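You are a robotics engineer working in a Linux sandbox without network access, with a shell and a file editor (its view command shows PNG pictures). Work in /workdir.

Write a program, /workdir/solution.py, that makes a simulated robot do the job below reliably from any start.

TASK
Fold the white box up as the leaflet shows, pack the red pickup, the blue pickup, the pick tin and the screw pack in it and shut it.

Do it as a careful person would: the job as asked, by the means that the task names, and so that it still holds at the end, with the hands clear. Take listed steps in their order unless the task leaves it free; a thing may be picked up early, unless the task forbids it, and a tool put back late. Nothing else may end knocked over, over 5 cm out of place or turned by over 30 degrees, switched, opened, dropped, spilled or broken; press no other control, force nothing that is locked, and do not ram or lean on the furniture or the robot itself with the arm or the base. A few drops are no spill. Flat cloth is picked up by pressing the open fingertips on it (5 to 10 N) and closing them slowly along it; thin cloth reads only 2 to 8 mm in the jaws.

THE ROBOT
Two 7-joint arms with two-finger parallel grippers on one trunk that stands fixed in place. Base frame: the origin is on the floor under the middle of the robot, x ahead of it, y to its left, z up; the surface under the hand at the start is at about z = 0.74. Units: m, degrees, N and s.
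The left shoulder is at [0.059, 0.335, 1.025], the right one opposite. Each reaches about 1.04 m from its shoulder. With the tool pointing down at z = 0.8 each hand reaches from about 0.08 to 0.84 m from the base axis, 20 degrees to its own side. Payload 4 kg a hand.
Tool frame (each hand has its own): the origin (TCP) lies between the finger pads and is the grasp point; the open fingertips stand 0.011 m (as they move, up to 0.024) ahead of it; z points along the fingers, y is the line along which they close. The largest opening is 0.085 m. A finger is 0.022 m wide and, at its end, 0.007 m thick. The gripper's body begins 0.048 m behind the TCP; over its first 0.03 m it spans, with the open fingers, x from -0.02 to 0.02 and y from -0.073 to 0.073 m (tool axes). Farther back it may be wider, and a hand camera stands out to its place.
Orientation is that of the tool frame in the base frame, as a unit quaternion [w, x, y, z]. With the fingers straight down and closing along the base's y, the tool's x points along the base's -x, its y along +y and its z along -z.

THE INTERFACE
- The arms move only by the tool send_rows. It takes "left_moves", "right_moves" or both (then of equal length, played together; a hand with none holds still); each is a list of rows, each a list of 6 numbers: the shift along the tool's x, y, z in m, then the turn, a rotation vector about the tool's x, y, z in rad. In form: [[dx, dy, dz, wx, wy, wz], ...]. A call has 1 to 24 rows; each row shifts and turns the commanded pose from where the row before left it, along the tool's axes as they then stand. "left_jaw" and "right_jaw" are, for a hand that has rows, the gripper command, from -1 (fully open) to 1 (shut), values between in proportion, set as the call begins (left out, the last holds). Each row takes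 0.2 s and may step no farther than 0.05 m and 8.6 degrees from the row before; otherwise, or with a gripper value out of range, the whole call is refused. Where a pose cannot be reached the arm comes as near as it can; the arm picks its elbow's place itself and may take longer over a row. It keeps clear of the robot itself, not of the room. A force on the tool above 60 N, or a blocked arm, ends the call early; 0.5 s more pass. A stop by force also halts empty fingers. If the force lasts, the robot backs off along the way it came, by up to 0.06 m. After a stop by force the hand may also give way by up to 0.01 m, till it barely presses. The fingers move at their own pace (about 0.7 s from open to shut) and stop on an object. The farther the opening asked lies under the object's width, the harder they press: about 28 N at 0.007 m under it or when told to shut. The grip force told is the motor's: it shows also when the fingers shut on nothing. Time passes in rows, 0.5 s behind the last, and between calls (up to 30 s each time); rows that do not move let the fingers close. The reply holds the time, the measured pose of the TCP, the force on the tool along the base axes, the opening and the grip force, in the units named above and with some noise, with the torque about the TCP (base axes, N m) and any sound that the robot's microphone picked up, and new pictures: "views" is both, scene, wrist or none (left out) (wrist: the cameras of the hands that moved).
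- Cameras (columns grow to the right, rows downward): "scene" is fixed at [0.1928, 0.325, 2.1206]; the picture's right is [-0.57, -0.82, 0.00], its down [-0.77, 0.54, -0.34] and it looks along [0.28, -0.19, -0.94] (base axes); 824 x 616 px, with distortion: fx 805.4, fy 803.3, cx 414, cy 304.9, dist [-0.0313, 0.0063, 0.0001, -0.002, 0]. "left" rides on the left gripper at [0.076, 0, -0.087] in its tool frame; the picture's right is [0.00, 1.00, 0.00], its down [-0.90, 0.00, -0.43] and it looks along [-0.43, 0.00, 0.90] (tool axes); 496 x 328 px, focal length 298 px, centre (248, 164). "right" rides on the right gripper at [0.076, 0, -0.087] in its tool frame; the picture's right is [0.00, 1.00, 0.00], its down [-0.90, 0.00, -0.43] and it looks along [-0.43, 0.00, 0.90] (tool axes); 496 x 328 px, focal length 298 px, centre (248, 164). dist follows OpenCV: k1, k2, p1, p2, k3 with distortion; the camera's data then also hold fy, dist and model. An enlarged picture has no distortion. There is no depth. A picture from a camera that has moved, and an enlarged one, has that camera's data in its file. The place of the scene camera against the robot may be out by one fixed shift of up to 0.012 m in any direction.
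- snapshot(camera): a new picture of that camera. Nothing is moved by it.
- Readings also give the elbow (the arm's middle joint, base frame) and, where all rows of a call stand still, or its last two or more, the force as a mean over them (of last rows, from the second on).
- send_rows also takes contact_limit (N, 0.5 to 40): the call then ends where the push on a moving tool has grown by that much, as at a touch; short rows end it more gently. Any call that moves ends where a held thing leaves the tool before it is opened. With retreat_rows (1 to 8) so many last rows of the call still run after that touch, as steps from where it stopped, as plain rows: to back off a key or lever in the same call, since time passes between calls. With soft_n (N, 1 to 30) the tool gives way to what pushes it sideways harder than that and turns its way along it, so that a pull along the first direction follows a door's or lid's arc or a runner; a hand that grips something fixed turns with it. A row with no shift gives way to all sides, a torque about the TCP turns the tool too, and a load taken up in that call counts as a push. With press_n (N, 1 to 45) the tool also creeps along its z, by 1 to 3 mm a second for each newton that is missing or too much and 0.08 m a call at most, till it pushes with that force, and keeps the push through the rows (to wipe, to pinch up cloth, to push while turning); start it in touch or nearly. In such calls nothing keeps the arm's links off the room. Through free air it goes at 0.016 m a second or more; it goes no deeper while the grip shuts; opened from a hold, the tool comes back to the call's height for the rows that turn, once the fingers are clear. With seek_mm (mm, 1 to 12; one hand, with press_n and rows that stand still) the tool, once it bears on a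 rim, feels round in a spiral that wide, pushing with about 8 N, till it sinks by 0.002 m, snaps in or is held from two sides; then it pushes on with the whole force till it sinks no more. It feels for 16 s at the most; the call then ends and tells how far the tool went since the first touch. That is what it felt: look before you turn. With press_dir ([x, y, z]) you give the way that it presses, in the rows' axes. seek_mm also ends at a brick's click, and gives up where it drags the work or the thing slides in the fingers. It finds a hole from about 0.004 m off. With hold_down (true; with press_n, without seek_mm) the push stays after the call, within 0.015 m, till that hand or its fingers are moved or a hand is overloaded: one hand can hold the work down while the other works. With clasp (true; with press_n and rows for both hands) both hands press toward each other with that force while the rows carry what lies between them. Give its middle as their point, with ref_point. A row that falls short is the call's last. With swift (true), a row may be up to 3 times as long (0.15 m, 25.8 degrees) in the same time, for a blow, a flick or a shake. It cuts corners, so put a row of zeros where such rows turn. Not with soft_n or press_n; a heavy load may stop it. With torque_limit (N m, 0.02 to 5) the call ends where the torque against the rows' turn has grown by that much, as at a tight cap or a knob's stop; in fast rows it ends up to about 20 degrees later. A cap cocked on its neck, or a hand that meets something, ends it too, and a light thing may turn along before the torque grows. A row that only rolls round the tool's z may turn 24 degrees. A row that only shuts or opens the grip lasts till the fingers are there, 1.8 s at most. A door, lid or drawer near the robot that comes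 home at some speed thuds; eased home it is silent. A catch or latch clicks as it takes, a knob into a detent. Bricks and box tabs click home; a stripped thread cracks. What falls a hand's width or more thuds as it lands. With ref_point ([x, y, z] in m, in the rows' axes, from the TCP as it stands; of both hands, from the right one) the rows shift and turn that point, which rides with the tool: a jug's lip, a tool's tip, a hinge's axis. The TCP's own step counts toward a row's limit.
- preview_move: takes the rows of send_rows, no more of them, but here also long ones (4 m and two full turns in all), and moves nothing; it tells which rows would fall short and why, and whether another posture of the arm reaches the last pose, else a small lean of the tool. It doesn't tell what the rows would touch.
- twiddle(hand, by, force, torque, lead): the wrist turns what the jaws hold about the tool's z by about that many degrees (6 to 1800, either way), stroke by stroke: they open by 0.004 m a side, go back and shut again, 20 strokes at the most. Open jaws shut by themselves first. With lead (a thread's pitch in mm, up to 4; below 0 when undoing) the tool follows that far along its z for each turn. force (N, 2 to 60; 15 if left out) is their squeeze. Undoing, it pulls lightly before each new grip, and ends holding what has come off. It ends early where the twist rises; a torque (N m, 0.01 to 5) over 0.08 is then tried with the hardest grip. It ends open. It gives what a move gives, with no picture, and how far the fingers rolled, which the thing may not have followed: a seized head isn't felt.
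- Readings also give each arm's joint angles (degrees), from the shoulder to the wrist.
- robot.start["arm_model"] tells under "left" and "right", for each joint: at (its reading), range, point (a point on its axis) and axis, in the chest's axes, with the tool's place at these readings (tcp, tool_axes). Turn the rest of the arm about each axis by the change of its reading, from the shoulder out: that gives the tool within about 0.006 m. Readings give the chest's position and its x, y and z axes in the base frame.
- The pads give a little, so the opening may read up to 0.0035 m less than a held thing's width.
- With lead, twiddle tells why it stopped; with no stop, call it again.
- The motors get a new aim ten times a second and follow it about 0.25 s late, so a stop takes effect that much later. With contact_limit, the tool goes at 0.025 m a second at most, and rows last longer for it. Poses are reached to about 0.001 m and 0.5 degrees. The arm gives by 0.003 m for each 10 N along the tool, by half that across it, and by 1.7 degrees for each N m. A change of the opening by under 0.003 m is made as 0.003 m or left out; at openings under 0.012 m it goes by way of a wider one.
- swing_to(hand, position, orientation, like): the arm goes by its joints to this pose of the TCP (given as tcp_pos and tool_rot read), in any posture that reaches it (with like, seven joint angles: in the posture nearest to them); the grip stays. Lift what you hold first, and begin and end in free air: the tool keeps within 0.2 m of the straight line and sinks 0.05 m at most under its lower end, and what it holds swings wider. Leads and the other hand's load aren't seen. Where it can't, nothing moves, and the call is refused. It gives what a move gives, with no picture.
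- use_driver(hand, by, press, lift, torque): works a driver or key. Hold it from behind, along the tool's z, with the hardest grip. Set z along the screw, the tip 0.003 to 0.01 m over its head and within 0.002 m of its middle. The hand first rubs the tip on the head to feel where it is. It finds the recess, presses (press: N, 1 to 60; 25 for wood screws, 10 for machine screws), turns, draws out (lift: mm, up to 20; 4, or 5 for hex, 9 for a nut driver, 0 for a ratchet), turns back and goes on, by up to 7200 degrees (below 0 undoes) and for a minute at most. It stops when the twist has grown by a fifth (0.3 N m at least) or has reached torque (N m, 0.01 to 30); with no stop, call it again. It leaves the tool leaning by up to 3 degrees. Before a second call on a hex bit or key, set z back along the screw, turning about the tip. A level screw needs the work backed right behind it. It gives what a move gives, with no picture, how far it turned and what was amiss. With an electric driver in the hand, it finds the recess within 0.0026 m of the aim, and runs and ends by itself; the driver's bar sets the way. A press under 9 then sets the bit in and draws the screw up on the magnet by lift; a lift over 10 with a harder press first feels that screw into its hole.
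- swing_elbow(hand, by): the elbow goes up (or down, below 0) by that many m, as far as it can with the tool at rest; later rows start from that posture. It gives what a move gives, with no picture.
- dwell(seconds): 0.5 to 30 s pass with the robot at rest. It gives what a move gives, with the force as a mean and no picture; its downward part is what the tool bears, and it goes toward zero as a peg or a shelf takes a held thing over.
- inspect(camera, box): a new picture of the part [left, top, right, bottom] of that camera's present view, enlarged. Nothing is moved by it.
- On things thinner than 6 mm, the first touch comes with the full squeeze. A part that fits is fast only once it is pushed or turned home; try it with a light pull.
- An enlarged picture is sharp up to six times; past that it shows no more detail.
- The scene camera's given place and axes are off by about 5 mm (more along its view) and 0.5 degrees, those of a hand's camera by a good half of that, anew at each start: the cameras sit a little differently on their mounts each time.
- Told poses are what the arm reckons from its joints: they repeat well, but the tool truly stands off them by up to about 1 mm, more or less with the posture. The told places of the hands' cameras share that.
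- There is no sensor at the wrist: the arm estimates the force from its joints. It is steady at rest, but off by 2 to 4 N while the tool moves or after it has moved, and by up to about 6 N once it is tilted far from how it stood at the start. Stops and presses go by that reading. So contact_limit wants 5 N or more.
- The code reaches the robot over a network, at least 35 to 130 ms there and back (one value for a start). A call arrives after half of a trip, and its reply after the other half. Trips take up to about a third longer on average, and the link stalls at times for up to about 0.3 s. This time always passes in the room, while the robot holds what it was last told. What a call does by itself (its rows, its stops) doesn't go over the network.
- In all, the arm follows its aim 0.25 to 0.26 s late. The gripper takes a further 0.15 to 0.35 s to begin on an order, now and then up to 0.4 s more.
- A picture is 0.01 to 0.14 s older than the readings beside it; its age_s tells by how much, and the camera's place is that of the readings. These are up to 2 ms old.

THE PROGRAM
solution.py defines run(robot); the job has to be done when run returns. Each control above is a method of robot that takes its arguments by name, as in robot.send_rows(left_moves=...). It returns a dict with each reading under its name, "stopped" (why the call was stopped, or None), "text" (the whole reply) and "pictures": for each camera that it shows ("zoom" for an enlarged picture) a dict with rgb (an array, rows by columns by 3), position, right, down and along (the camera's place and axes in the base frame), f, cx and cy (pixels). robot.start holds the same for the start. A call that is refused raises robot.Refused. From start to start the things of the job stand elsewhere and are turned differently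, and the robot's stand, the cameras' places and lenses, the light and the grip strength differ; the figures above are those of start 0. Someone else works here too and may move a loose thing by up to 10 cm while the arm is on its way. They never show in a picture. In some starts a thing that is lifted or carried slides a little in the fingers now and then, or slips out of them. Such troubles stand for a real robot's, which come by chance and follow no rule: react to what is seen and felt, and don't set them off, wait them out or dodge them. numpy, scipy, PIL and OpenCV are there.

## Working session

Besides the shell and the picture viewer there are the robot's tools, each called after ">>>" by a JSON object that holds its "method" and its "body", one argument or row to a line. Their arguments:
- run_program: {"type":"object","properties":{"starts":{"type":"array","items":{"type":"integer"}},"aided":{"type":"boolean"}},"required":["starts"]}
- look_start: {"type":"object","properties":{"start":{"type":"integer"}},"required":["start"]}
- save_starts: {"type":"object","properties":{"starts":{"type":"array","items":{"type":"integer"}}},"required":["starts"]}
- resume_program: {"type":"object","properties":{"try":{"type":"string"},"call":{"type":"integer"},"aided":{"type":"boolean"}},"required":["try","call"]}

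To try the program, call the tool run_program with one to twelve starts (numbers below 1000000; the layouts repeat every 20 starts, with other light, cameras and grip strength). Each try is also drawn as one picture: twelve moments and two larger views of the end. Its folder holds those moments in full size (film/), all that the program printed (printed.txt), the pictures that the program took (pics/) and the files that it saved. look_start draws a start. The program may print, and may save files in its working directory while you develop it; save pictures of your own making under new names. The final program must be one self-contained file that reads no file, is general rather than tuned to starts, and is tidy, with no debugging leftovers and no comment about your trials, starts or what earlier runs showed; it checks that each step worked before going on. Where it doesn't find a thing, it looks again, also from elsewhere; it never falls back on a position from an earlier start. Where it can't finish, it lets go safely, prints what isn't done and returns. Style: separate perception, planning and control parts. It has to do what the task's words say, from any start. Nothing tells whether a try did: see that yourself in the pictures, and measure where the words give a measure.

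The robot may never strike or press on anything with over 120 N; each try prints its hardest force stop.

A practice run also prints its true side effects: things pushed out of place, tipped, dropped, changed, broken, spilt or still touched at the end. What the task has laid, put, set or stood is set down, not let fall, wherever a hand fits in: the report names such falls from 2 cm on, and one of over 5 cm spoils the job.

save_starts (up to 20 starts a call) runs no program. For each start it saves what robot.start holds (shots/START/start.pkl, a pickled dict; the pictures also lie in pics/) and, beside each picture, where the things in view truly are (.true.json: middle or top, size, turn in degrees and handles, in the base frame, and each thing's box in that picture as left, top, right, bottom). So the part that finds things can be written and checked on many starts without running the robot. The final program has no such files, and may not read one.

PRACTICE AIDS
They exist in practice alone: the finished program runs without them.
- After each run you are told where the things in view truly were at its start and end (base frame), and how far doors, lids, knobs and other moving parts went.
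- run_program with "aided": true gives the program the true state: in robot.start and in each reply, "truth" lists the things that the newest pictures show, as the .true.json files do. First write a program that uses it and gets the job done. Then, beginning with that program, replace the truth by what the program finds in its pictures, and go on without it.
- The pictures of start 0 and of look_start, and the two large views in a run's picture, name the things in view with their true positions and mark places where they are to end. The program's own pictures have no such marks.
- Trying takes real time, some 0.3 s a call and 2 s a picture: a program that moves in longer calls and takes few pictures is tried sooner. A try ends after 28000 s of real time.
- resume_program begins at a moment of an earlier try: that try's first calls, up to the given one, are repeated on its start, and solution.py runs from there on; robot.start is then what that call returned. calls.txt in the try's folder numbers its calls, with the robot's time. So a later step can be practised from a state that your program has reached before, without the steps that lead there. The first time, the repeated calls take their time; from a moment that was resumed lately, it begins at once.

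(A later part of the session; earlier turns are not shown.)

```bash
cd /workdir && cat src/p4_job.py
```

```text
# --------------------------------------------------------------------------------------------
# Control: the job, step by step
# --------------------------------------------------------------------------------------------

SHUT = 0.0
ATTEMPTS = 3
PICK_ATTEMPTS = 8
OVER_BENCH = 40.0   # the height at which things are carried while the box is flat
OVER_WALLS = 68.0   # and once its walls stand
PLAY = 5.5          # a thing may lie so far off its place in the box
CREASE_TIME = 5.0   # a fold keeps more of its angle when it is held for a few seconds
SIDE_RISE = {'near': 9.0, 'far': 0.0}   # an arm that pushes outward sinks as it gives; one that pulls, rises
LOOK_SPIN = {'left': 180, 'right': -90}
SIDES = ('near_side', 'far_side')
FRONT_EARS = ('near_front_ear', 'far_front_ear')
BACK_EARS = ('far_back_ear', 'near_back_ear')
DOUBLED_FRONT = dict(front=90, top=80, inner=100, near_side=89, far_side=89, near_front_ear=90, far_front_ear=90)
PARKED = {'left': tool((-20, 220, 260), attitude(180)), 'right': tool((-30, -230, 180), attitude(-90))}
SURVEY_STATIONS = (   # for the left and the right camera: the point looked at, distance, spin and tilt
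    (((400, 290, 0), 450, 180, 0), ((400, -130, 0), 450, -180, 0)),
    (((500, 260, 0), 480, 90, 0), ((500, 20, 0), 480, -90, -20)),
    (((560, 300, 0), 480, 0, 22), ((560, 0, 0), 480, 0, 22)))
SEARCH_STATIONS = tuple(((x, y, 0), 420, -40, tilt) for x, y, tilt in (
    (480, -120, 10), (700, -120, 30), (380, -250, 0), (540, 60, 25), (650, -300, 30)))

Step = namedtuple('Step', 'name action hinges')


class Job:
    def __init__(self, robot):
        self.robot = robot
        self.arms = Arms(robot)
        self.cameras = {hand: Camera(robot.start['pictures'][hand]['rgb']) for hand in HANDS}
        self.bench = None
        self.carton = None
        self.items = {}
        self.disturbed = set()  # the things that have fallen or been pushed, and may lie any way up
        self.packed = set()

    def steps(self):
        return [
            Step('find the box and the things', self.survey, ()),
            Step('lay the blank out with room around it', self.make_room, ()),
            Step('fold the sides up', self.fold_sides, SIDES),
            Step('fold the front ears in', self.fold_front_ears, FRONT_EARS),
            Step('raise the front wall and lock the inner wall', self.fold_front, ('front', 'top', 'inner')),
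            Step('fold the back ears in', self.fold_back_ears, BACK_EARS),
            Step('raise the back wall and fold the wings and the tuck flap', self.fold_lid, ('back', *PINCHES)),
            Step('pack the things', self.pack, ('back',)),
            Step('shut the lid', self.shut, ('back', 'lid', *PINCHES)),
        ]

    # Looking

    def view(self, hand):
        self.arms.wait(0.5)
        picture = self.robot.snapshot(camera=hand)['pictures'][hand]
        return View(self.cameras[hand], picture, self.arms.reading)

    def look(self, hand, target, distance, spin=None, tilt=0, height=200, others=None):
        goal = look_pose(target, distance, LOOK_SPIN[hand] if spin is None else spin, tilt)
        self.arms.travel({hand: goal, **(others or {})}, height, {hand: FULL_OPENING})
        return self.view(hand)

    def measure(self, hand, hinges=(), target=(0, 40, 0), distance=370, height=110, others=None):
        """Look at the box, from farther off if need be, and update its pose and these hinges' angles."""
        for farther, spin in ((0, 0), (70, 25), (110, -25)):
            view = self.look(hand, target, distance + farther, LOOK_SPIN[hand] + spin, height=height, others=others)
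            if self.fit([view], hinges):
                self.arms.frame = self.carton.frame
                return view
        raise Trouble('the box cannot be made out')

    def take_stock(self, hinges):
        """Look at the whole box, with the right hand out of the way."""
        self.arms.frame = self.carton.frame
        self.measure('left', hinges, (0, 80, 0), 430, height=230, others={'right': PARKED['right']})

    def fit(self, views, hinges):
        return fit_carton(self.carton, views, hinges)

    @staticmethod
    def achieve(action, done, failure, attempts=ATTEMPTS):
        """Do something till it is done, a few times at most."""
        for attempt in range(attempts):
            if not done():
                action(attempt)
        if not done():
            raise Trouble(failure)

    def angle(self, name):
        return self.carton.angles[name]

    def survey(self):
        arms = self.arms
        arms.frame = np.eye(4)
        views = [self.view(hand) for hand in HANDS]
        arms.unwind('left', look_pose((520, 240, 0), 470, 0, 22))
        arms.unwind('right', look_pose((590, -150, 0), 490, 0, 28))
        views += [self.view(hand) for hand in HANDS]
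        for left, right in SURVEY_STATIONS:
            arms.travel({'left': look_pose(*left), 'right': look_pose(*right)}, 280)
            views += [self.view(hand) for hand in HANDS]
            blank = find_blank(views[-6:])
            if blank is not None:
                break
        else:
            raise Trouble('the blank is not to be seen')
        self.carton = Carton(blank)
        arms.frame = level_pose(*apply(blank, (0, 60, 0))[:2], 0)
        views.append(self.look('left', (0, 0, 0), 380, 90, height=250, others={'right': look_pose((0, -380, 0), 400, -180)}))
        views.append(self.view('right'))
        views.append(self.look('right', (-20, -150, 0), 380, -90, height=250, others={'left': look_pose((-20, 150, 0), 400, 180)}))
        views.append(self.view('left'))
        self.calibrate(views)
        for name in ITEMS:
            sightings = [item for item in (find_item(view, name) for view in views) if item is not None]
            if sightings:
                self.items[name] = sightings[-1]
        self.bench = Bench(views, self.carton.frame, self.items.values())
        for name in ITEMS.keys() - self.items.keys():
            self.locate(name)
            self.bench = Bench(views, self.carton.frame, self.items.values())

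    def calibrate(self, views):
        calibrate_cameras(self.carton, views)

    def obstacles(self, name):
        others = [item for item in self.items.values() if item.name != name]
        return Obstacles(self.bench, self.carton, others, self.arms.aims['left'])

    def whereabouts(self, name):
        """Where to look for a thing: where it last was, and then wherever its colour shows on the bench."""
        if name in self.items:
            yield self.items[name].middle
        for station in SEARCH_STATIONS:
            outline = silhouette(self.look('right', *station), name, np.array(station[0]), 330)
            if outline is not None:
                yield outline.mean(0)

    def locate(self, name):
        """Find a thing that may lie any way up, by looking at it from four sides."""
        self.arms.frame = np.eye(4)
        obstacles = self.obstacles(name)
        for point in self.whereabouts(name):
            views = []
            for side in range(4):
                self.arms.travel({'right': viewpoints(raised(point[:2], 15), obstacles)[side]}, 170, {'right': FULL_OPENING})
                views.append(self.view('right'))
                outline = silhouette(views[-1], name, point, 160)
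                point = point if outline is None else outline.mean(0)
            item = fit_item(views, name, point, self.carton)
            if item is not None:
                self.items[name] = item
                self.disturbed.discard(name)
                return
        raise Trouble(f'the {name} is not to be seen')

    # Making room

    def make_room(self):
        site, in_way = choose_folding_site(self.bench, self.carton.frame, self.items)
        self.arms.frame = self.carton.frame
        if in_way:
            self.arms.travel({'left': PARKED['left']}, 200)
        for name in in_way:
            tray = apply(site @ shift(y=-70), TRAY_RIM)
            self.put_aside(name, [swept_by_blank(self.carton.frame, site), tray])
        self.arms.frame = site
        self.measure('left', others={'right': PARKED['right']}, height=180)

        def arrived():
            way, swing = difference(site, self.carton.frame)
            return norm(way) < 7 and np.degrees(norm(swing)) < 2.5

        self.achieve(lambda attempt: self.drag_blank(site, min(5 + 2 * attempt, 9)), arrived, 'the blank does not slide', 5)

    def drag_blank(self, site, depth):
        """Press on both ends of the blank and slide it."""
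        arms, start = self.arms, self.carton.frame
        arms.frame = np.eye(4)
        arms.travel({hand: drag_pose(hand, start, 10) for hand in HANDS}, 90, dict.fromkeys(HANDS, SHUT))
        arms.move({hand: drag_pose(hand, start, -depth) for hand in HANDS}, step=4)
        arms.move({hand: [drag_pose(hand, frame, -depth) for frame in slide_path(start, site)] for hand in HANDS}, step=8)
        arms.move({hand: drag_pose(hand, site, 15) for hand in HANDS}, step=5)
        self.carton.frame = arms.frame = site
        self.measure('left', others={'right': shift(z=100) @ inv(site) @ drag_pose('right', site, 0)})

    # Leaflet steps 2 to 5

    def fold_sides(self):
        for end, worker in (('near', 'right'), ('far', 'left')):
            name = f'{end}_side'
            self.achieve(lambda attempt: self.fold_side(end, worker, 17 + 3 * attempt),
                         lambda: self.angle(name) > 62, f'the {end} side does not stay up')

    def fold_side(self, end, worker, squeeze):
        arms, sign, holder = self.arms, ENDS[end], OTHER[worker]
        spot = (-sign * 38, -sign * 22)
        edge = SIDE_HINGE + SIDE_HEIGHT + HALF_FINGER - 1
        arms.travel({worker: side_finger(sign, edge + 7, 8), holder: hold_pose(holder, spot, 8)}, 110, dict.fromkeys(HANDS, SHUT))
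        z = arms.touch_down(worker, 14)
        z = 0 if z is None else z
        arms.press_down(holder, hold_pose(holder, spot), 36)
        if self.angle(f'{end}_side') < 12:
            held = arms.aim(holder)
            lifted = z + SIDE_RISE[end]
            arms.move({worker: [side_arc(sign, edge, *stage) for stage in ((z, 0, 0), (z, 0, 8), (lifted, 0, squeeze))],
                       holder: [shift(x=sign * brace) @ held for brace in (0, 4, 8)]}, step=3)
            edge = sign * arms.tip(worker)[0]
            arms.move({worker: [side_arc(sign, edge, lifted, angle, squeeze) for angle in (*range(5, 41, 5), *[40] * 8)]}, step=3)
            arms.move({worker: [side_arc(sign, edge, z, 40, -6), side_finger(sign, edge + 6, z + 25),
                                side_finger(sign, edge + 6, z + 2)], holder: held}, step=10)
        arms.move({worker: side_sweep(sign, z, range(15, 46, 10))}, step=5)
        arms.move({worker: side_sweep(sign, z, range(57, 148, 10))}, step=7)
        arms.wait(CREASE_TIME)
        arms.move({worker: side_sweep(sign, z, (120, 100)) + [side_finger(sign, 118, 38), side_finger(sign, 118, 70)]}, step=10)
        arms.lift_off(holder)
        self.carton.angles[f'{end}_side'] = 78
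        self.measure('left', SIDES, others={'right': tool((-35, -150, 110), HOLD_ATTITUDE['right'])})

    def hold_floor(self):
        if self.arms.tip('left')[2] > 20:
            self.arms.travel({'left': hold_pose('left', (0, 50), 8)}, 110, {'left': SHUT})
        self.arms.press_down('left', hold_pose('left', (0, 50)), 30)

    def fold_front_ears(self):
        self.hold_floor()
        self.fold_ears(FRONT_EARS, 'right', 140, (0, -40, 0))

    def fold_ears(self, names, hand, overfold, target):
        def action(attempt):
            for name in names:
                if self.angle(name) < 66:
                    self.fold_ear(name, hand, overfold + 6 * attempt)
            self.measure(hand, names + SIDES, target, 330)

        self.achieve(action, lambda: min(map(self.angle, names)) >= 66, 'an ear does not stay folded in')

    def fold_ear(self, name, hand, overfold):
        end = name.split('_')[0]
        rotation = attitude(0, 20, -120) if hand == 'right' else attitude(180, 20, 90 + 30 * ENDS[end])
        side = min(self.angle(f'{end}_side') + 2, 90)
        self.arms.travel({hand: ear_finger(name, side, -5, rotation, 5)}, 75, {hand: SHUT})
        self.arms.move({hand: [ear_finger(name, side, angle, rotation) for angle in np.linspace(0, overfold, 15)]}, step=8)
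        self.arms.wait(CREASE_TIME)
        back = [ear_finger(name, side, angle, rotation) for angle in np.linspace(overfold - 15, 65, 5)]
        self.arms.move({hand: back + [shift(z=40) @ back[-1]]}, step=12)
        self.carton.angles[name] = 82

    def fold_front(self):
        arms = self.arms
        if not self.tabs_clicked():
            self.achieve(self.raise_front, lambda: self.angle('front') > 30, 'the front wall does not rise')
            self.roll_inner_wall()
            self.carton.angles.update(DOUBLED_FRONT)
            for attempt in range(ATTEMPTS + 1):
                if not self.tabs_clicked() and self.pinch_front(ROLL_PINCHES[2 * (attempt > 0):]):
                    self.press_tabs_home()
            arms.grip('right', 40)
            arms.move({'right': roller(-53, 80, 40)}, step=20)
            arms.lift_off('left')
        self.measure('left', ('front',), others={'right': backed_off(TRAY_GRIP, 110)})
        if not self.tabs_clicked():
            raise Trouble('the tabs do not click home')

    def tabs_clicked(self):
        return self.arms.clicks >= 2

    def raise_front(self, attempt):
        arms = self.arms
        arms.travel({'right': front_arc(7, 0, -5.5)}, 90, {'right': SHUT})
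        z = arms.touch_down('right', 13)
        z = 0.5 if z is None else z + 0.3
        self.hold_floor()
        more = 1.5 + 2 * attempt
        arms.move({'right': [front_arc(z, 0, -5.5), front_arc(z, 0, 8 + more)]}, step=3)
        stages = ((5, 9), (10, 9), (15, 9), (20, 9), (25, 12), (30, 16), *[(35, 20)] * 9)
        arms.move({'right': [front_arc(z, angle, squeeze + more) for angle, squeeze in stages]}, step=4)
        arms.move({'right': [front_arc(z, 35, -10), front_finger(-195, 40, 20), front_finger(-190, 15, 35)]}, step=10)
        arms.move({'right': [front_sweep(9, 35, 95), front_sweep(9, 35)]}, step=5)
        arms.move({'right': [front_sweep(angle, np.interp(angle, (20, 100), (35, 20))) for angle in np.linspace(15, 107, 24)]}, step=7)
        arms.wait(4)
        arms.move({'right': [front_sweep(angle, 25) for angle in range(100, 49, -10)] + [front_finger(-175, 80, 25)]}, step=20)
        self.carton.angles.update(front=45, top=26, inner=5)
        self.measure('right', ('front', 'top'), (0, -60, 0), 340, height=130)

    def roll_inner_wall(self):
        arms, path = self.arms, roll_path()
        self.hold_floor()
        arms.travel({'right': roller(-160, 80, ROLL_OPENING, 25)}, 130, {'right': ROLL_OPENING})
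        arms.move({'right': [roller(-140, 76, ROLL_OPENING, 25)] + path[:3]}, step=6)
        arms.move({'right': path[3:]}, step=4)

    def pinch_front(self, stages):
        """Squeeze the inner wall against the front wall; True if it lies flat on it."""
        for opening, z, lean in stages:
            self.arms.move({'right': [roll_pinch(opening, z, lean)] * 3}, step=4, openings={'right': opening})
        return self.arms.width('right') < 11.5

    def press_tabs_home(self):
        """The pinching hand pushes down, and the other presses on the wall's top till the tabs click."""
        arms = self.arms
        arms.move({'right': roll_pinch(SHUT, 7, 0)}, step=3)
        if not self.tabs_clicked():
            y = arms.tip('right')[1] + 2.5
            aside = ridge_presser(y + 80, 80)
            arms.lift_off('left')
            arms.move({'left': [aside, ridge_presser(y, 62)]}, step=25)
            for z in range(42, 9, -4):
                if not self.tabs_clicked() and arms.force('left')[2] < 46:
                    arms.move({'left': ridge_presser(y, z)}, step=3)
            arms.move({'left': [ridge_presser(y, 66), aside]}, step=15)
        arms.move({'right': roll_pinch(SHUT, 25, 0)}, step=6)

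    # Leaflet steps 6 to 8

    def grip_tray(self):
        arms = self.arms
        if arms.tip('right')[2] > 40:
            arms.travel({'right': backed_off(TRAY_GRIP, 80)}, 100, {'right': 30})
            arms.move({'right': TRAY_GRIP}, step=20)
            arms.grip('right', SHUT)
        if not 1 < arms.width('right') < 6:
            raise Trouble('the right hand has no hold on the tray')

    def fold_back_ears(self):
        arms = self.arms
        self.grip_tray()
        site = choose_packing_site(self.bench, self.carton.frame, self.items)
        arms.move({'right': inv(arms.frame) @ site @ TRAY_GRIP}, step=10)
        self.carton.frame = arms.frame = site
        self.measure('left')
        self.fold_ears(BACK_EARS, 'left', 150, (0, 70, 0))

    def fold_lid(self):
        self.grip_tray()
        for name in PINCHES:
            self.achieve(lambda attempt: self.fold_lid_part(name, 4 * attempt),
                         lambda: self.angle(name) > 42 and self.angle('back') > 26, f'the {name} does not stay folded')
        self.arms.grip('right', 25)
        self.arms.withdraw('right', 70)

    def fold_lid_part(self, name, more):
        arms = self.arms
        pinch = self.pinch_lid(name)
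        if self.angle('back') < 26:
            arms.move({'left': folded('back', back=90) @ pinch}, step=10)
            arms.wait(3)
        if name == 'flap':
            stages = [(80 - angle * 35 / 108, angle) for angle in np.linspace(0, 108 + more, 19)]
            release = [(45, angle) for angle in range(108, 59, -8)]
        else:
            stages = [(86, angle) for angle in np.linspace(0, 104 + more, 14)]
            release = [(86 - (104 - angle) / 2, angle) for angle in range(104, 55, -8)]
        arms.move({'left': [folded(name, back=back, **{name: angle}) @ pinch for back, angle in stages]}, step=15)
        arms.wait(3)
        arms.move({'left': [folded(name, back=back, **{name: angle}) @ pinch for back, angle in release]}, step=15)
        arms.grip('left', 30)
        arms.withdraw('left', 60)
        self.carton.angles.update({'back': 38, name: 57})
        self.measure('left', ('back', name), (0, 120, 0), 430, height=230)

    def pinch_lid(self, name):
        """Scoop the lid up by the top edge of one of its flaps and pinch that; returns the pinch."""
        arms = self.arms
        tilt = 10 if self.angle('back') < 15 else 0
        start = self.angle('back') - (3 if tilt else 8)
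        grip = arms.aim('right')
        if tilt:
            arms.move({'right': [tray_tilt(start, share * tilt) @ grip for share in (0.25, 0.5, 0.75, 1)]}, step=5)
        behind = scoop_pose(name, start, tilt, 12)
        arms.travel({'left': backed_off(behind, 50)}, 190, {'left': SCOOP_OPENING})
        arms.move({'left': behind}, step=25)
        rise = np.linspace(start, 70, int((70 - start) / 6) + 2)
        arms.move({'left': [scoop_pose(name, back, tilt) for back in rise] + [folded('back', back=79) @ pinch_pose(name)],
                   'right': [tray_tilt(back, tilt) @ grip for back in rise]}, step=20)
        arms.grip('left', SHUT)
        if not 1 < arms.width('left') < 6:
            raise Trouble('the left hand has no hold on the lid')
        return pinch_pose(name)

    # Packing

    def sight(self, name):
        """Find a thing afresh; one look from close above does if it stands as it stood."""
        arms = self.arms
        for _ in range(3):
            item = self.items[name]
            if name in self.disturbed or not item.stands_upright():
                break
            arms.frame = np.eye(4)
            over = backed_off(grasp_pose(choose_grasp(item, self.obstacles(name))), 75)
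            arms.travel({'right': over}, 90, {'right': FULL_OPENING})
            seen = find_item(self.view('right'), name, item.middle)
            if seen is None:
                break
            self.items[name] = seen
            if norm(seen.middle - item.middle) < 15:
                return
        if name in self.disturbed and self.walls_stand():
            arms.frame = self.carton.frame
            self.measure('right', (), (0, -10, 0), 300)
        self.locate(name)

    def walls_stand(self):
        return self.angle('front') > 45

    def pick(self, name, attempt):
        """Find a thing, grip it with the right hand and raise it; True if it is held."""
        arms = self.arms
        self.sight(name)
        item, obstacles = self.items[name], self.obstacles(name)
        grasp = choose_grasp(item, obstacles)
        target = grasp_pose(grasp)
        self.disturbed.add(name)
        if obstacles.gap(target, grasp.opening) < (2 if attempt % 2 else -2):
            self.draw_clear(item, obstacles.way_out(item))
            return False
        arms.travel({'right': backed_off(target, 30)}, OVER_WALLS + 10, {'right': grasp.opening})
        arms.move({'right': target}, step=5, touch=8)
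        if norm(difference(arms.aim('right'), target)[0]) < 7:
            arms.grip('right', item.width - 5)
            arms.nudge('right', z=32, step=10)
            if self.holding():
                arms.load = grasp
                return True
        arms.grip('right', grasp.opening)
        arms.withdraw('right', 50)
        return False

    def draw_clear(self, item, way):
        """Press on a thing that leaves no room for a finger beside it, and slide it."""
        arms = self.arms
        above = tool(apply(item.frame, (0, 0, item.height)) + (0, 0, 12), attitude(-90))
        arms.travel({'right': above}, OVER_WALLS + 10, {'right': SHUT})
        if arms.touch_down('right', 26) is not None:
            arms.press_down('right', arms.aim('right'), 12)
            arms.nudge('right', *way, step=3)
        arms.nudge('right', z=70, step=20)

    def holding(self):
        return self.arms.squeeze('right') > 4

    def carry(self, target):
        """Take the held thing to `target` and set it down; True if it got there."""
        arms = self.arms
        item, place = arms.load.item, holding_pose(arms.load, target)
        height = OVER_WALLS if self.walls_stand() else OVER_BENCH
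        dangle = item.frame[2, 3] - item.corners()[:, 2].min()
        with suppress(Slip):
            arms.travel({'right': shift(z=height - target[2, 3]) @ place}, height + dangle)
            if self.holding():
                arms.move({'right': shift(z=25) @ place}, step=15)
                arms.move({'right': place}, step=5, touch=7)
                if self.holding():
                    self.disturbed.discard(item.name)
        arms.load = None
        self.items[item.name] = item.at(shift(*arms.tip('right') - apply(place, (0, 0, TIP))) @ target)
        arms.grip('right', item.width + 6)
        arms.nudge('right', z=max(20, 95 - arms.tip('right')[2]), step=20)
        return item.name not in self.disturbed

    def put_aside(self, name, keep_clear):
        for attempt in range(PICK_ATTEMPTS):
            if self.pick(name, attempt) and self.carry(choose_parking(self.bench, self.arms.load, self.items, keep_clear)):
                return
        raise Trouble(f'the {name} cannot be moved aside')

    def pack(self):
        self.take_stock(('back',))
        self.arms.travel({'left': shift(z=150) @ PARKED['left']}, 250)
        for name in ITEMS:
            for attempt in range(PICK_ATTEMPTS):
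                if name not in self.packed and self.pick(name, attempt):
                    self.stow(name, PLAY + attempt)
            if name in self.disturbed:
                self.sight(name)
            if not lies_in_box(self.items[name], self.carton.frame):
                raise Trouble(f'the {name} is not in the box')

    def stow(self, name, play):
        """Set the held thing in its place; with a slanted grip, set it where it can be taken square."""
        grasp, box = self.arms.load, self.carton.frame
        if grasp.pitch or grasp.roll:
            self.carry(choose_parking(self.bench, grasp, self.items, [apply(box, np.r_[TRAY_RIM * 1.3, LID_RIM])]))
        elif self.carry(place_in_box(name, box)):
            self.look_into_box(name)
            if misplacement(self.items[name], self.carton.frame) < play:
                self.packed.add(name)

    def look_into_box(self, name):
        """Find the box again, and the thing that has just been set down in it."""
        self.arms.frame = self.carton.frame
        for target in ((0, -10, 0), (-50, 30, 0), (60, -60, 0)):
            view = self.measure('right', (), target, 300)
            if not self.items[name].stands_upright():
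                break
            seen = find_item(view, name, self.carton.frame[:3, 3], 100)
            if seen is not None:
                self.items[name] = seen
                return
        self.locate(name)

    # Leaflet step 9

    def shut(self):
        self.take_stock(('back',))
        self.achieve(self.lower_lid, lambda: self.lid_swing() > 175 and min(map(self.angle, PINCHES)) > 45,
                     'the lid does not stay shut')

    def lid_swing(self):
        return self.angle('back') + self.angle('lid')

    def lower_lid(self, attempt):
        if self.lid_swing() < 140:
            self.lead_wings_in()
        if self.lid_swing() > 140:
            if self.lid_swing() < 165:
                self.tuck_flap()
            self.press_lid(181 + 2 * attempt)

    def lead_wings_in(self):
        arms = self.arms
        start = self.angle('back') - 12
        arms.travel({'left': shift(z=70) @ lid_raiser(start, 12), 'right': front_stop(-86)}, 190, {'left': LID_OPENING, 'right': SHUT})
        arms.move({'left': lid_raiser(start, 12), 'right': front_stop(-78.5)}, step=20)
        arms.move({'left': [lid_raiser(swing) for swing in (*np.linspace(start, 90, 14), 95, 102, 110, 116)]}, step=20)
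        arms.move({'left': lid_clasp(116, 112), 'right': shift(-20, -32, 38) @ front_stop(-78.5)}, step=20)
        arms.move({'right': [tool((-130, -80, 110), attitude(-45, 25, -120)), wing_finger(116, 114)]})
        arms.move({'left': lid_clasp(116, 78), 'right': wing_finger(116, 79)}, step=5)
        lowering = range(120, 157, 4)
        arms.move({'left': [lid_clasp(swing, 78) for swing in lowering], 'right': [wing_finger(swing, 79) for swing in lowering]}, step=8)
        arms.move({'left': lid_clasp(156, 95), 'right': wing_finger(156, 95)}, step=5)
        arms.move({'left': lid_clasp(131, 100), 'right': shift(z=80) @ wing_finger(156, 110)})
        self.carton.angles.update(back=90, lid=65, near_wing=90, far_wing=90)
        self.measure('right', ('back', 'lid', *PINCHES), (0, -30, 0), 350, height=170, others={'left': back_stop(130, 120)})

    def tuck_flap(self):
        arms = self.arms
        arms.travel({'left': back_stop(90), 'right': backed_off(tucker(155, 50), 20)}, 150, {'left': SHUT, 'right': TUCK_OPENING})
        arms.move({'left': back_stop(77.5), 'right': tucker(155, 50)}, step=10)
        arms.move({'right': [tucker(155, flap) for flap in np.linspace(60, TUCK_ANGLE, 8)]}, step=5)
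        arms.move({'right': [tucker(swing, TUCK_ANGLE) for swing in (160, 164, 168)]}, step=4)
        arms.move({'right': [backed_off(tucker(168, 95), distance) for distance in (6, 40)]}, step=10)

    def press_lid(self, swing):
        arms = self.arms
        arms.travel({'right': lid_presser(168, 25)}, 100, {'right': SHUT})
        arms.move({'right': [lid_presser(angle) for angle in (168, 174, 178, swing)]}, step=4)
        arms.wait(2)
        arms.move({'right': lid_presser(swing, 80), 'left': back_stop(130, 120)}, step=20)
        self.carton.angles.update(back=88, lid=92, near_wing=88, far_wing=88, flap=87)
        hinges = ('lid', *PINCHES)
        above = self.measure('right', hinges, (0, -30, 0), 330, height=150, others={'left': PARKED['left']})
        self.fit([above, self.look('right', (0, -40, 30), 300, tilt=-35, height=150)], hinges)

    # When a step goes wrong

    def let_go(self):
        """Put back what is carried, open the fingers, and take both hands up and away."""
        arms = self.arms
        arms.frame = np.eye(4)
        if arms.load:
            with suppress(Trouble, self.robot.Refused):
                self.carry(arms.load.item.frame)
            arms.load = None
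        for hand in sorted(HANDS, key=lambda hand: -arms.tip(hand)[2]):
            with suppress(Trouble, self.robot.Refused):
                if arms.width(hand) > 1:
                    arms.grip(hand, min(arms.width(hand) + 20, FULL_OPENING))
                if arms.tip(hand)[2] < 180:
                    arms.withdraw(hand, 50)
                    arms.nudge(hand, z=max(0, 200 - arms.tip(hand)[2]), step=25)

    def perform(self, step):
        """Do a step; if it goes wrong, look how the box stands and try again."""
        for attempt in range(ATTEMPTS):
            try:
                if attempt and self.bench is not None:
                    self.take_stock(step.hinges)
                return step.action()
            except (Trouble, self.robot.Refused) as trouble:
                print(f'Trouble while trying to {step.name}: {trouble}.')
                self.let_go()
        raise Trouble(f'the robot could not {step.name}')


def run(robot):
    job = Job(robot)
    steps = job.steps()
    for index, step in enumerate(steps):
        try:
            job.perform(step)
        except Trouble as trouble:
            print(f'Stopped: {trouble}. Not done:', '; '.join(step.name for step in steps[index:]))
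            return
    print('The box is folded, packed and shut.')
```

```bash
cd /workdir && cat src/p2_planning.py
```

```text
# --------------------------------------------------------------------------------------------
# Planning: where the box and the things go
# --------------------------------------------------------------------------------------------

SHOULDERS = {'left': np.array([59.0, 335.0, 285.0]), 'right': np.array([59.0, -335.0, 285.0])}
LEAST_STRETCH, MOST_STRETCH = 262.0, 718.0
HOME_POSTURE = np.array([15.0, 15.0, 0.0, 85.0, 0.0, 80.0, 160.0])


def stretch(hand, frame):
    """The distance from the shoulder to the wrist with the tool at this pose."""
    return norm(apply(frame, (0, 0, -WRIST)) - SHOULDERS[hand])


def strain(hand, frame):
    """By how much a pose lies outside the arm's easy reach."""
    distance = stretch(hand, frame)
    return max(0, distance - MOST_STRETCH, LEAST_STRETCH - distance)


class ArmModel:
    """The joints of one arm, in the bench frame."""

    def __init__(self, start, hand):
        model = start['arm_model'][hand]
        chest = pose(np.transpose(start['chest axes']), np.array(start['chest position']) * 1000 - (0, 0, BENCH_HEIGHT))
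        self.points = apply(chest, np.array(model['point']) * 1000)
        self.axes = np.array(model['axis']) @ chest[:3, :3].T
        self.rest = np.array(model['at'])
        self.limits = np.array(model['range']).T + [[4], [-4]]
        self.tool = chest @ pose(np.transpose(model['tool_axes']), np.array(model['tcp']) * 1000)

    def tool_at(self, joints):
        frame = np.eye(4)
        for point, axis, angle in zip(self.points, self.axes, joints - self.rest):
            frame = frame @ turn(point, axis, angle)
        return frame @ self.tool

    def upright_posture(self, goal, joints):
        """Joint angles near these that reach the goal with the elbow straight up."""
        def errors(trial):
            way, swing = difference(goal, self.tool_at(trial))
            return np.r_[way, 300 * swing, 0.1 * trial[2]]

        return least_squares(errors, np.clip(joints, *self.limits + [[1], [-1]]), bounds=self.limits, max_nfev=40).x


def clearance(points, blocks):
    """The least distance from the points to the blocks; below 0 a point lies inside."""
    outside = np.maximum(blocks[:, :, 0] - points[:, None], points[:, None] - blocks[:, :, 1])
    return np.where(outside.max(2) > 0, norm(np.maximum(outside, 0), axis=2), outside.max(2)).min(initial=50)


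def hand_gap(first, first_opening, second, second_opening):
    """The least distance between the two grippers, up to 50."""
    if norm(apply(first, (0, 0, -160)) - apply(second, (0, 0, -160))) > 420:
        return 50.0
    return min(clearance(apply(inv(second) @ first, gripper_skin(first_opening)), gripper_blocks(second_opening)),
               clearance(apply(inv(first) @ second, gripper_skin(second_opening)), gripper_blocks(first_opening)))


def patch(x0, x1, y0, y1):
    return np.array([(x0, y0), (x1, y0), (x1, y1), (x0, y1)], float)


BLANK_RIM = rim([panel.outline for panel in PANELS.values()])
FINGER_LANES = rim([patch(130, 174, -25, 25), patch(-174, -130, -25, 25), patch(-16, 16, -210, -170)])
TRAY_RIM = rim([patch(-88, 88, -78, 78)])
LID_RIM = rim([PANELS[name].outline for name in ('back', 'near_wing', 'far_wing', 'flap')])


def slide_path(start, end, pivot=(0, 60, 0), steps=6):
    """Poses of the box as it slides over the bench, turning about `pivot`."""
    swing = wrapped(yaw_of(end) - yaw_of(start))
    path = []
    for share in np.linspace(0, 1, steps + 1):
        rotation = rz(yaw_of(start) + share * swing)
        point = (1 - share) * apply(start, pivot) + share * apply(end, pivot)
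        path.append(pose(rotation, point - rotation @ pivot))
    return path


def item_distance(item):
    return BENCH.distance(BENCH.drawn([item.footprint()]))


def swept_by_blank(start, site):
    return np.concatenate([apply(frame, BLANK_RIM) for frame in slide_path(start, site)[1:]] + [apply(site, FINGER_LANES)])


def choose_folding_site(bench, blank, items):
    """Where to fold the tray, square to the robot, and which things lie in the way to it."""
    distances = {name: item_distance(item) for name, item in items.items()}
    farthest = [side_sweep(-1, 0, [147])[0], roll_pinch(*ROLL_PINCHES[2]), roll_path()[-1]]
    options = []
    for x in np.arange(bench.front + 150, bench.front + 230, 8):
        for y in blank[1, 3] + np.arange(-120, 61, 10):
            site = level_pose(x, y, 0)
            swept = swept_by_blank(blank, site)
            room = BENCH.at(bench.room, swept)
            leeway = np.minimum(BENCH.at(bench.room, apply(blank, BLANK_RIM)), 8)
            slid, lanes = room[:-len(FINGER_LANES)].reshape(-1, len(BLANK_RIM)), room[-len(FINGER_LANES):]
            in_way = [name for name in items if BENCH.at(distances[name], swept).min() < 9]
            cost = (0.4 * norm(site[:2, 3] - blank[:2, 3]) + 60 * len(in_way)
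                    + 30 * np.maximum(leeway - slid, 0).max() + 8 * max(0, 16 - lanes.min())
                    + 20 * sum(strain('right', site @ frame) for frame in farthest)
                    + 5 * max(0, y + 430 - bench.wall) + 1.5 * max(0, y - 215) + 0.5 * max(0, 420 - x))
            options.append((cost, site, in_way))
    return min(options, key=lambda option: option[0])[1:]


def choose_packing_site(bench, tray, items):
    """Where the finished tray slides to, so that both hands have room and reach for the rest."""
    distances = [item_distance(item) for item in items.values()]
    far_room = rim([patch(0, 165, -80, 300)])
    extremes = {
        'left': [scoop_pose('near_wing', 70, 0), folded('near_wing', back=86, near_wing=50) @ pinch_pose('near_wing'),
                 ear_finger('near_back_ear', 90, 0, attitude(180, 20, 60)), lid_clasp(156, 95), lid_clasp(131, 100), lid_clasp(116, 112)],
        'right': [tool((*kind.place[:2], 70), attitude()) for kind in ITEMS.values()] + [wing_finger(116, 114), tucker(155, 50)],
    }
    options = []
    for x in tray[0, 3] + np.arange(-80, 81, 10):
        for y in tray[1, 3] + np.arange(-140, 1, 10):
            site = level_pose(x, y, 0)
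            walls, lid = apply(site, TRAY_RIM), apply(site, LID_RIM)
            cost = (0.2 * norm(site[:2, 3] - tray[:2, 3]) + 0.3 * abs(x - 470) + 0.3 * max(0, y - 120)
                    + 10 * max(0, bench.front + 94 - x) + 3 * max(0, y + 490 - bench.wall)
                    + 5 * max(0, 30 - BENCH.at(bench.room, walls).min())
                    + 10 * max(0, 12 - BENCH.at(bench.room, lid).min())
                    + 3 * max(0, 10 - BENCH.at(bench.headroom, apply(site, far_room)).min())
                    + sum(6 * max(0, 42 - BENCH.at(d, walls).min()) + 10 * max(0, 12 - BENCH.at(d, lid).min()) for d in distances)
                    + 15 * sum(max(strain(hand, site @ frame) for frame in extremes[hand]) for hand in HANDS))
            options.append((cost, site))
    return min(options, key=lambda option: option[0])[1]


def choose_parking(bench, grasp, items, keep_clear):
    """A free spot for a held thing, near where it was, where the right hand can take it again upright."""
    item = grasp.item
    taken = BENCH.distance(BENCH.drawn(map(convex_outline, keep_clear)))
    room = np.min([bench.room, taken - 15, *(item_distance(other) for other in items.values() if other.name != item.name)], 0)
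    outline, fingers = rim([item.outline()]), rim([patch(-14, 14, -item.width / 2 - 22, item.width / 2 + 22)])
    reach = norm(BENCH.points - SHOULDERS['right'][:2], axis=2)
    usable = (reach > 300) & (reach < 680) & (BENCH.points[..., 0] > bench.front + 50) & (room > 28)
    options = []
    for spot in BENCH.points[::3, ::3][usable[::3, ::3]]:
        for swing in (0, -30, 30, -60, 60, -90, 90):
            frame = level_pose(*spot, yaw_of(item.frame) + swing)
            points, target = apply(frame, outline), holding_pose(grasp, frame)
            cost = (0.2 * norm(spot - item.middle[:2]) + 0.15 * abs(swing) + 8 * max(0, 22 - BENCH.at(room, points).min())
                    + 8 * max(0, 12 - BENCH.at(room, apply(frame, fingers)).min())
                    + 2 * max(0, 70 - BENCH.at(bench.headroom, points).min())
                    + 10 * strain('right', shift(z=40) @ target) + wrist_cost(target))
            options.append((cost, frame))
    if not options:
        raise Trouble(f'there is no free spot for the {item.name}')
    return min(options, key=lambda option: option[0])[1]


PANEL_POINTS = {name: np.r_[raised(BLANK_GRID.points[::9, ::9][PANEL_MAPS[name][::9, ::9]]), rim([panel.outline], 8)]
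                + (0, 0, HALF_CARD) for name, panel in PANELS.items()}


class Obstacles:
    """What the right hand must keep off as it goes for one thing."""

    def __init__(self, bench, carton, others, left_hand):
        self.bench = bench
        points = [apply(place, PANEL_POINTS[name]) for name, place in carton.places().items()]
        points += [apply(item.frame, rim([item.outline(), item.outline() / 2], 8) + (0, 0, item.height)) for item in others]
        points = np.concatenate(points)
        self.points = points[points[:, 2] > 8]
        columns = [self.points * (1, 1, share) for share in (1, 0.7, 0.4)]
        self.solid = np.concatenate([*columns, apply(left_hand, gripper_skin(FULL_OPENING))])

    def gap(self, frame, opening):
        """The distance from the gripper, with the space between its fingers, to all whose shape is known."""
        blocks = gripper_blocks(opening)
        blocks[0, 1, 0] = blocks[1, 1, 0]
        return min(clearance(apply(inv(frame), self.solid), blocks), apply(frame, gripper_skin(opening))[:, 2].min())

    def room(self, frame, opening):
        """The same with the bench's clutter, which is known less well and so counts as a little nearer."""
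        skin = apply(frame, gripper_skin(opening, 10))
        return min(self.gap(frame, opening), *(BENCH.at(distance, skin[skin[:, 2] < height]).min(initial=50) - 4
                                               for distance, height in ((self.bench.room, 40), (self.bench.headroom, 280))))

    def way_out(self, item):
        """The short shift that gives the fingers most room beside a thing and runs it into nothing."""
        body = np.array([[(-item.length, item.length), (-item.width, item.width), (0, 2 * item.height)]]) / 2

        def merit(way):
            moved = item.at(shift(*way) @ item.frame)
            gap = self.gap(grasp_pose(Grasp(moved, 0, 0, item.width + 12)), item.width + 12)
            return min(gap, 4) + 2 * min(clearance(apply(inv(moved.frame), self.solid), body), 0) - 0.05 * norm(way)

        return max((distance * way for distance in (14, 22, 30) for way in COMPASS.T), key=merit)


def viewpoints(point, obstacles):
    """Four poses of the right hand that show a point unhidden, from sides as different as reach and room allow."""
    options = []
    for spin, tilt, distance in product(range(0, -181, -30), range(-24, 49, 12), (270, 340)):
        frame = look_pose(point, distance, spin, tilt)
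        ray = unit(apply(frame, CAMERA_PLACE) - point)
        beside_ray = norm(np.cross(obstacles.points - point, ray), axis=1).min(initial=50)
        cost = (0.1 * distance + 2 * strain('right', frame) + wrist_cost(frame) + 2 * max(0, 24 - beside_ray)
                + 3 * max(0, 40 - obstacles.room(frame, FULL_OPENING)))
        options.append((cost, ray[:2], frame))
    wishes = 0.42 * np.array([(cosd(azimuth), sind(azimuth)) for azimuth in (180, -90, 0, 90)])
    return [min(options, key=lambda option: option[0] + 100 * norm(option[1] - wish))[2] for wish in wishes]


Grasp = namedtuple('Grasp', 'item pitch roll opening')
GRASP_HEIGHT = 6.0


def grasp_pose(grasp):
    rotation = ry(grasp.pitch) @ rx(grasp.roll) @ DOWN
    lowest = HALF_FINGER * abs(rotation[2, 0]) + (grasp.opening / 2 + 7) * abs(rotation[2, 1])
    return grasp.item.frame @ tool((0, 0, GRASP_HEIGHT + lowest), rotation, grasp.item.width)


def holding_pose(grasp, frame):
    """The tool's pose with the held thing at `frame`. Once gripped, the thing lies square between the pads."""
    return grasp_pose(grasp._replace(item=grasp.item.at(frame), roll=0))


def choose_grasp(item, obstacles):
    """How the right hand takes a thing across its width. The tool is square to it unless reach or room forbid."""
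    turns = range(0, 360, 30) if item.kind.round else (0, 180)
    options = []
    for flip, spin in product((0, 180), turns):
        turned = item.at(item.frame @ turn((0, 0, item.height / 2), (1, 0, 0), flip) @ pose(rz(spin)))
        for pitch, roll, play in product(range(-48, 49, 12), range(-12, 13, 6), (22, 12, 8)):
            grasp = Grasp(turned, pitch, roll, item.width + play)
            target = grasp_pose(grasp)
            if target[2, 2] < -cosd(60):
                options.append((40 * bool(pitch or roll) + abs(pitch) + 5 * abs(roll) + 1.5 * (22 - play) + wrist_cost(target)
                                + 20 * strain('right', shift(z=35) @ target), grasp))
    best_cost, best = np.inf, None
    for cost, grasp in sorted(options, key=lambda option: option[0]):
        if cost < best_cost:
            cost += 20 * max(0, 3 - obstacles.room(grasp_pose(grasp), grasp.opening))
        if cost < best_cost:
            best_cost, best = cost, grasp
    return best


def place_in_box(name, box):
    return box @ shift(z=2 * HALF_CARD) @ level_pose(*ITEMS[name].place)


def misplacement(item, box):
    """How far a thing stands out of its place in the box, to any side or upward."""
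    here, there = (apply(inv(box), thing.corners()) for thing in (item, item.at(place_in_box(item.name, box))))
    return max(*(here.max(0) - there.max(0)), *(there.min(0) - here.min(0))[:2])


def lies_in_box(item, box):
    return (np.abs(apply(inv(box), item.corners())) < (SIDE_HINGE + 2, BACK_HINGE + 2, SIDE_HEIGHT)).all()


def wrist_cost(target):
    """How much to avoid a pose because it winds the right wrist up."""
    spin = spin_of('right', target)
    return 5 * max(0, 35 - abs(wrapped(spin - bearing('right', target)))) + 0.03 * abs(wrapped(spin + 60))


def bearing(hand, frame):
    """The direction from the shoulder to the wrist; with this spin the last joint is at its limit."""
    x, y, _ = apply(frame, (0, 0, -WRIST)) - SHOULDERS[hand]
    return np.degrees(np.arctan2(y, x))


# --------------------------------------------------------------------------------------------
# Planning: tool paths
# --------------------------------------------------------------------------------------------

def blend(start, end, share):
    """A pose between two others, with the fingertip on a straight line."""
    rotation = start[:3, :3] @ Rotation.from_rotvec(difference(start, end)[1] * share).as_matrix()
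    return tool((1 - share) * apply(start, (0, 0, TIP)) + share * apply(end, (0, 0, TIP)), rotation)


def spin_of(hand, frame):
    """The tool's spin in the bench frame, counted so that the last joint never passes its limit."""
    axis = np.cross(frame[:3, 2], (0, 0, -1))
    upright = frame[:3, :3]
    if norm(axis) > 1e-6:
        upright = rot(axis, np.degrees(np.arctan2(norm(axis), -frame[2, 2]))) @ upright
    spin = np.degrees(np.arctan2(-upright[1, 0], -upright[0, 0]))
    return (spin + 30) % 360 - 30 if hand == 'left' else (spin - bearing(hand, frame)) % 360 - 360 + bearing(hand, frame)


def transit(hand, start, goal, height):
    """Up till the fingertip is at `height`, across, and down to the goal; in the bench frame."""
    tips = [apply(frame, (0, 0, TIP))[2] for frame in (start, goal)]
    height = max(height, min(tips))
    above_start, above_goal = (shift(z=max(0, height - z)) @ frame for z, frame in zip(tips, (start, goal)))
    spin = spin_of(hand, goal) - spin_of(hand, start)
    unspun = above_goal @ pose(rz(spin))
    across = [blend(above_start, unspun, share) @ pose(rz(-spin * share)) for share in (0.25, 0.5, 0.75, 1)]
    return [above_start, *across, goal]


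def look_pose(target, distance, spin, tilt=0):
    """The tool's pose with its camera aimed at `target`, `tilt` off the vertical."""
    camera = rz(spin) @ ry(-tilt)
    rotation = camera @ ry(CAMERA_PITCH) @ DOWN
    return pose(rotation, np.asarray(target, float) + camera @ (0, 0, distance) - rotation @ CAMERA_PLACE)


def backed_off(frame, distance):
    return frame @ shift(z=-distance)


def finger_reach(rotation, direction):
    """How far the end of the shut fingers stands out from their tip along a direction."""
    corners = [(x, y * half, -back) for x in (-HALF_FINGER, HALF_FINGER) for y in (-1, 1)
               for half, back in ((7, 0), (11.5, 5), (11.5, 20))]
    return (np.array(corners) @ rotation.T @ direction).max()


HOLD_ATTITUDE = {'left': attitude(90, 40, 90), 'right': attitude(-90, 40, -90)}
HOLD_HEIGHT = 9.5


def hold_pose(hand, spot, above=0):
    """Shut fingers that lean to their own side and touch the box's floor."""
    return tool((*spot, HOLD_HEIGHT + above), HOLD_ATTITUDE[hand])


DRAGGERS = {'left': ((0, 250, 0), attitude(90, 8, -150)), 'right': ((0, -100, 0), HOLD_ATTITUDE['right'])}


def drag_pose(hand, blank, above):
    """Shut fingers over one end of the flat blank, in the bench frame."""
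    spot, rotation = DRAGGERS[hand]
    return tool(apply(blank, spot) + (0, 0, 2 * HALF_CARD + finger_reach(rotation, (0, 0, -1)) + above), rotation)


def side_finger(sign, x, z):
    return tool((sign * x, 0, z), attitude())


def side_arc(sign, edge, z, angle, squeeze):
    """The finger, pressed `squeeze` into the flat side's edge, lifts it by friction."""
    radius = SIDE_HEIGHT - squeeze
    return side_finger(sign, edge - SIDE_HEIGHT + radius * cosd(angle), z + radius * sind(angle))


def side_sweep(sign, z, angles):
    """The finger gets under the raised side and sweeps it over, well past upright."""
    path = []
    for angle in angles:
        x = SIDE_HINGE + HALF_CARD * sind(angle) + HALF_FINGER
        if angle < 90:
            x += SIDE_HEIGHT * cosd(angle) - np.interp(angle, (15, 40, 80), (10, 8, 0))
            height = max(z + 2, HALF_CARD + SIDE_HEIGHT * sind(angle) - 13)
        else:
            x += 36 * cosd(angle)
            height = HALF_CARD + 36 * sind(angle) - HALF_CARD * cosd(angle)
        path.append(side_finger(sign, x, height))
    return path


def ear_finger(name, side_angle, angle, rotation, gap=0):
    """The fingertip on the outer face of an ear that stands at `angle`."""
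    end, part, _ = name.split('_')
    frame = folded(name, **{f'{end}_side': side_angle, name: angle})
    way = 1 if part == 'back' else -1
    inward = frame[:3, 2]
    point = apply(frame, (ENDS[end] * (SIDE_HINGE + 27), way * (EAR_HINGE + 40), HALF_CARD))
    return tool(point - inward * (HALF_CARD + gap + finger_reach(rotation, inward)), rotation)


def front_arc(z, angle, squeeze):
    """The upright finger on the edge of the inner wall, at an angle about the front wall's hinge."""
    radius = FRONT_HINGE - INNER_EDGE - squeeze
    return tool((0, FRONT_HINGE - HALF_FINGER - radius * cosd(angle), z + radius * sind(angle)), attitude(-90))


def front_finger(y, z, lean):
    """The leading corner of a finger that leans away from the box."""
    return tool((0, y, z), attitude(-90, lean, -90), offset=(HALF_FINGER, 0))


def front_sweep(angle, lean, radius=83):
    return front_finger(FRONT_HINGE - radius * cosd(angle), HALF_CARD + radius * sind(angle), lean)


def roller(y, z, opening, lean=0):
    """The end of the inner finger of the open gripper."""
    return tool((-40, y, z), attitude(0, lean, -90), opening, (0, opening / 2 + 3.5), 3.5)


ROLL_OPENING = 46
ROLL_STAGES = (   # angles of the front wall, its top and the inner wall; the finger's place on the inner wall; its lean
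    (48, 24, 3, 39, 25), (60, 30, 5, 39, 25), (72, 34, 6, 39, 20), (80, 38, 8, 39, 15), (88, 40, 8, 39, 10),
    (88, 55, 12, 39, 5), (88, 70, 14, 38, 0), (88, 80, 14, 37, 0), (88, 85, 22, 36, 0), (88, 85, 34, 36, 0),
    (88, 85, 46, 35, 0))


def roll_path():
    """One finger raises the front wall and rolls the inner wall over the ears."""
    path = []
    for front, top, inner, along, lean in ROLL_STAGES:
        _, y, z = apply(folded('inner', front=front, top=top, inner=inner), (0, INNER_HINGE - along, HALF_CARD - 5))
        path.append(roller(y - 1.5, z, ROLL_OPENING, lean))
    return path


ROLL_PINCHES = (   # opening, height and lean; as the hand rights itself, the inner finger lifts the tabs over the floor
    (36, 26, -4), (28, 22, -8), (22, 20, -12), (18, 22, -9), (14, 24, -6), (0, 25, -3), (0, 25, 0))


def roll_pinch(opening, z, lean):
    """The fingers on both faces of the doubled front wall."""
    opening = max(opening, 12)
    return roller(FRONT_HINGE + opening + 0.4 * lean, z, opening, lean)


def ridge_presser(y, z):
    """The end of the left hand's shut fingers on top of the doubled wall, beside the right hand."""
    return tool((66, y, z), attitude(90, 30, 90))


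TRAY_GRIP = tool((-SIDE_HINGE, -6, 23), attitude(-90, 41, -90))
SCOOP_OPENING = 50
PINCHES = {   # where the left hand pinches each of the lid's flaps from its top edge: x, y, depth, skew
    'near_wing': (-107, 251.5, 20, 10), 'far_wing': (107, 251.5, 20, -10), 'flap': (45, FLAP_EDGE, 24, 0)}


def pinch_pose(name, share=1.0):
    """The pinch in the frame of the flat blank, with that share of its skew."""
    x, y, depth, skew = PINCHES[name]
    return tool((x, y, HALF_CARD), rz(skew * share) @ rx(90), depth=depth)


def tray_tilt(back, tilt):
    """The tray tipped on its front edge to lift a flat lid off the bench; it sinks back as the lid rises."""
    return turn((0, FRONT_HINGE - HALF_CARD, 0), (1, 0, 0), tilt * np.clip((50 - back) / 35, 0, 1))


def scoop_pose(name, back, tilt, gap=0):
    """The open left hand with its rear finger behind the top edge of the lid."""
    x, y, depth, _ = PINCHES[name]
    edge = apply(tray_tilt(back, tilt) @ folded('back', back=back), (x, y, HALF_CARD))
    rotation = rx(max(back, 70)) @ pinch_pose(name, np.clip(back / 70, 0, 1))[:3, :3]
    return tool(edge + (0, gap, 0), rotation, offset=(0, -SCOOP_OPENING / 2), depth=depth)


def lid_frame(swing):
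    """The lid, swung by so much from lying flat: first with the back wall, then on its own hinge."""
    return folded('lid', back=min(swing, 90), lid=max(swing - 90, 0))


LID_OPENING = 75


def lid_raiser(swing, gap=0):
    """The left hand's near finger behind the top edge of the lid."""
    if swing <= 90:
        point = apply(lid_frame(swing), (47, FLAP_HINGE + HALF_CARD, 0)) + (0, gap, -15)
    else:
        point = apply(lid_frame(swing), (47, 254, 0))
    return tool(point, attitude(270), LID_OPENING, (-HALF_FINGER, -LID_OPENING / 2))


def lid_clasp(swing, x):
    """The left hand with one finger on the lid and the other on the far wing, at `x`."""
    on_lid = apply(lid_frame(swing), (0, 252, 0))
    span = apply(lid_frame(swing), (0, 234, 29.5)) - on_lid
    span[0] = np.sqrt(LID_OPENING ** 2 - span @ span)
    on_lid[0] = x - span[0]
    across = unit(span)
    ahead = unit(across * across[2] - (0, 0, 1))
    return tool(on_lid, np.c_[np.cross(across, ahead), across, ahead], LID_OPENING, (-HALF_FINGER, -LID_OPENING / 2))


def wing_finger(swing, x):
    """The right hand's fingertip on the near wing, at `-x`."""
    return tool(apply(lid_frame(swing), (-x, 228, 26.5)), ry(-12) @ attitude(0, 25, -90), offset=(-HALF_FINGER, 0))


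def front_stop(y, z=22):
    return tool((0, y, z), attitude(-90, 30, -90), offset=(HALF_FINGER, 0))


def back_stop(y, z=25):
    return tool((0, y, z), attitude(270, 15, 90), offset=(-HALF_FINGER, 0))


def on_flap(angle):
    """A point on the outer face of the tuck flap, in the frame of the flat lid."""
    return apply(folded('flap', flap=angle), (0, FLAP_HINGE + 23, 0))


TUCK_ANGLE = 113
TUCK_SPAN = on_flap(TUCK_ANGLE) - (0, FLAP_HINGE - 30, 0)
TUCK_OPENING = norm(TUCK_SPAN)


def tucker(swing, flap):
    """The right hand astride the flap's fold: one finger bends the flap in, the other lies on the lid."""
    across = unit(TUCK_SPAN)
    ahead = np.cross((-1, 0, 0), across)
    way = np.sign(ahead[2])
    rotation = np.c_[(-1, 0, 0), way * across, way * ahead]
    return lid_frame(swing) @ tool(on_flap(flap), rotation, TUCK_OPENING, (0, way * TUCK_OPENING / 2))


def lid_presser(swing, gap=0):
    return tool(apply(lid_frame(swing), (0, 252, -gap)), attitude(-90, 20, -90), offset=(-HALF_FINGER, 0))
```

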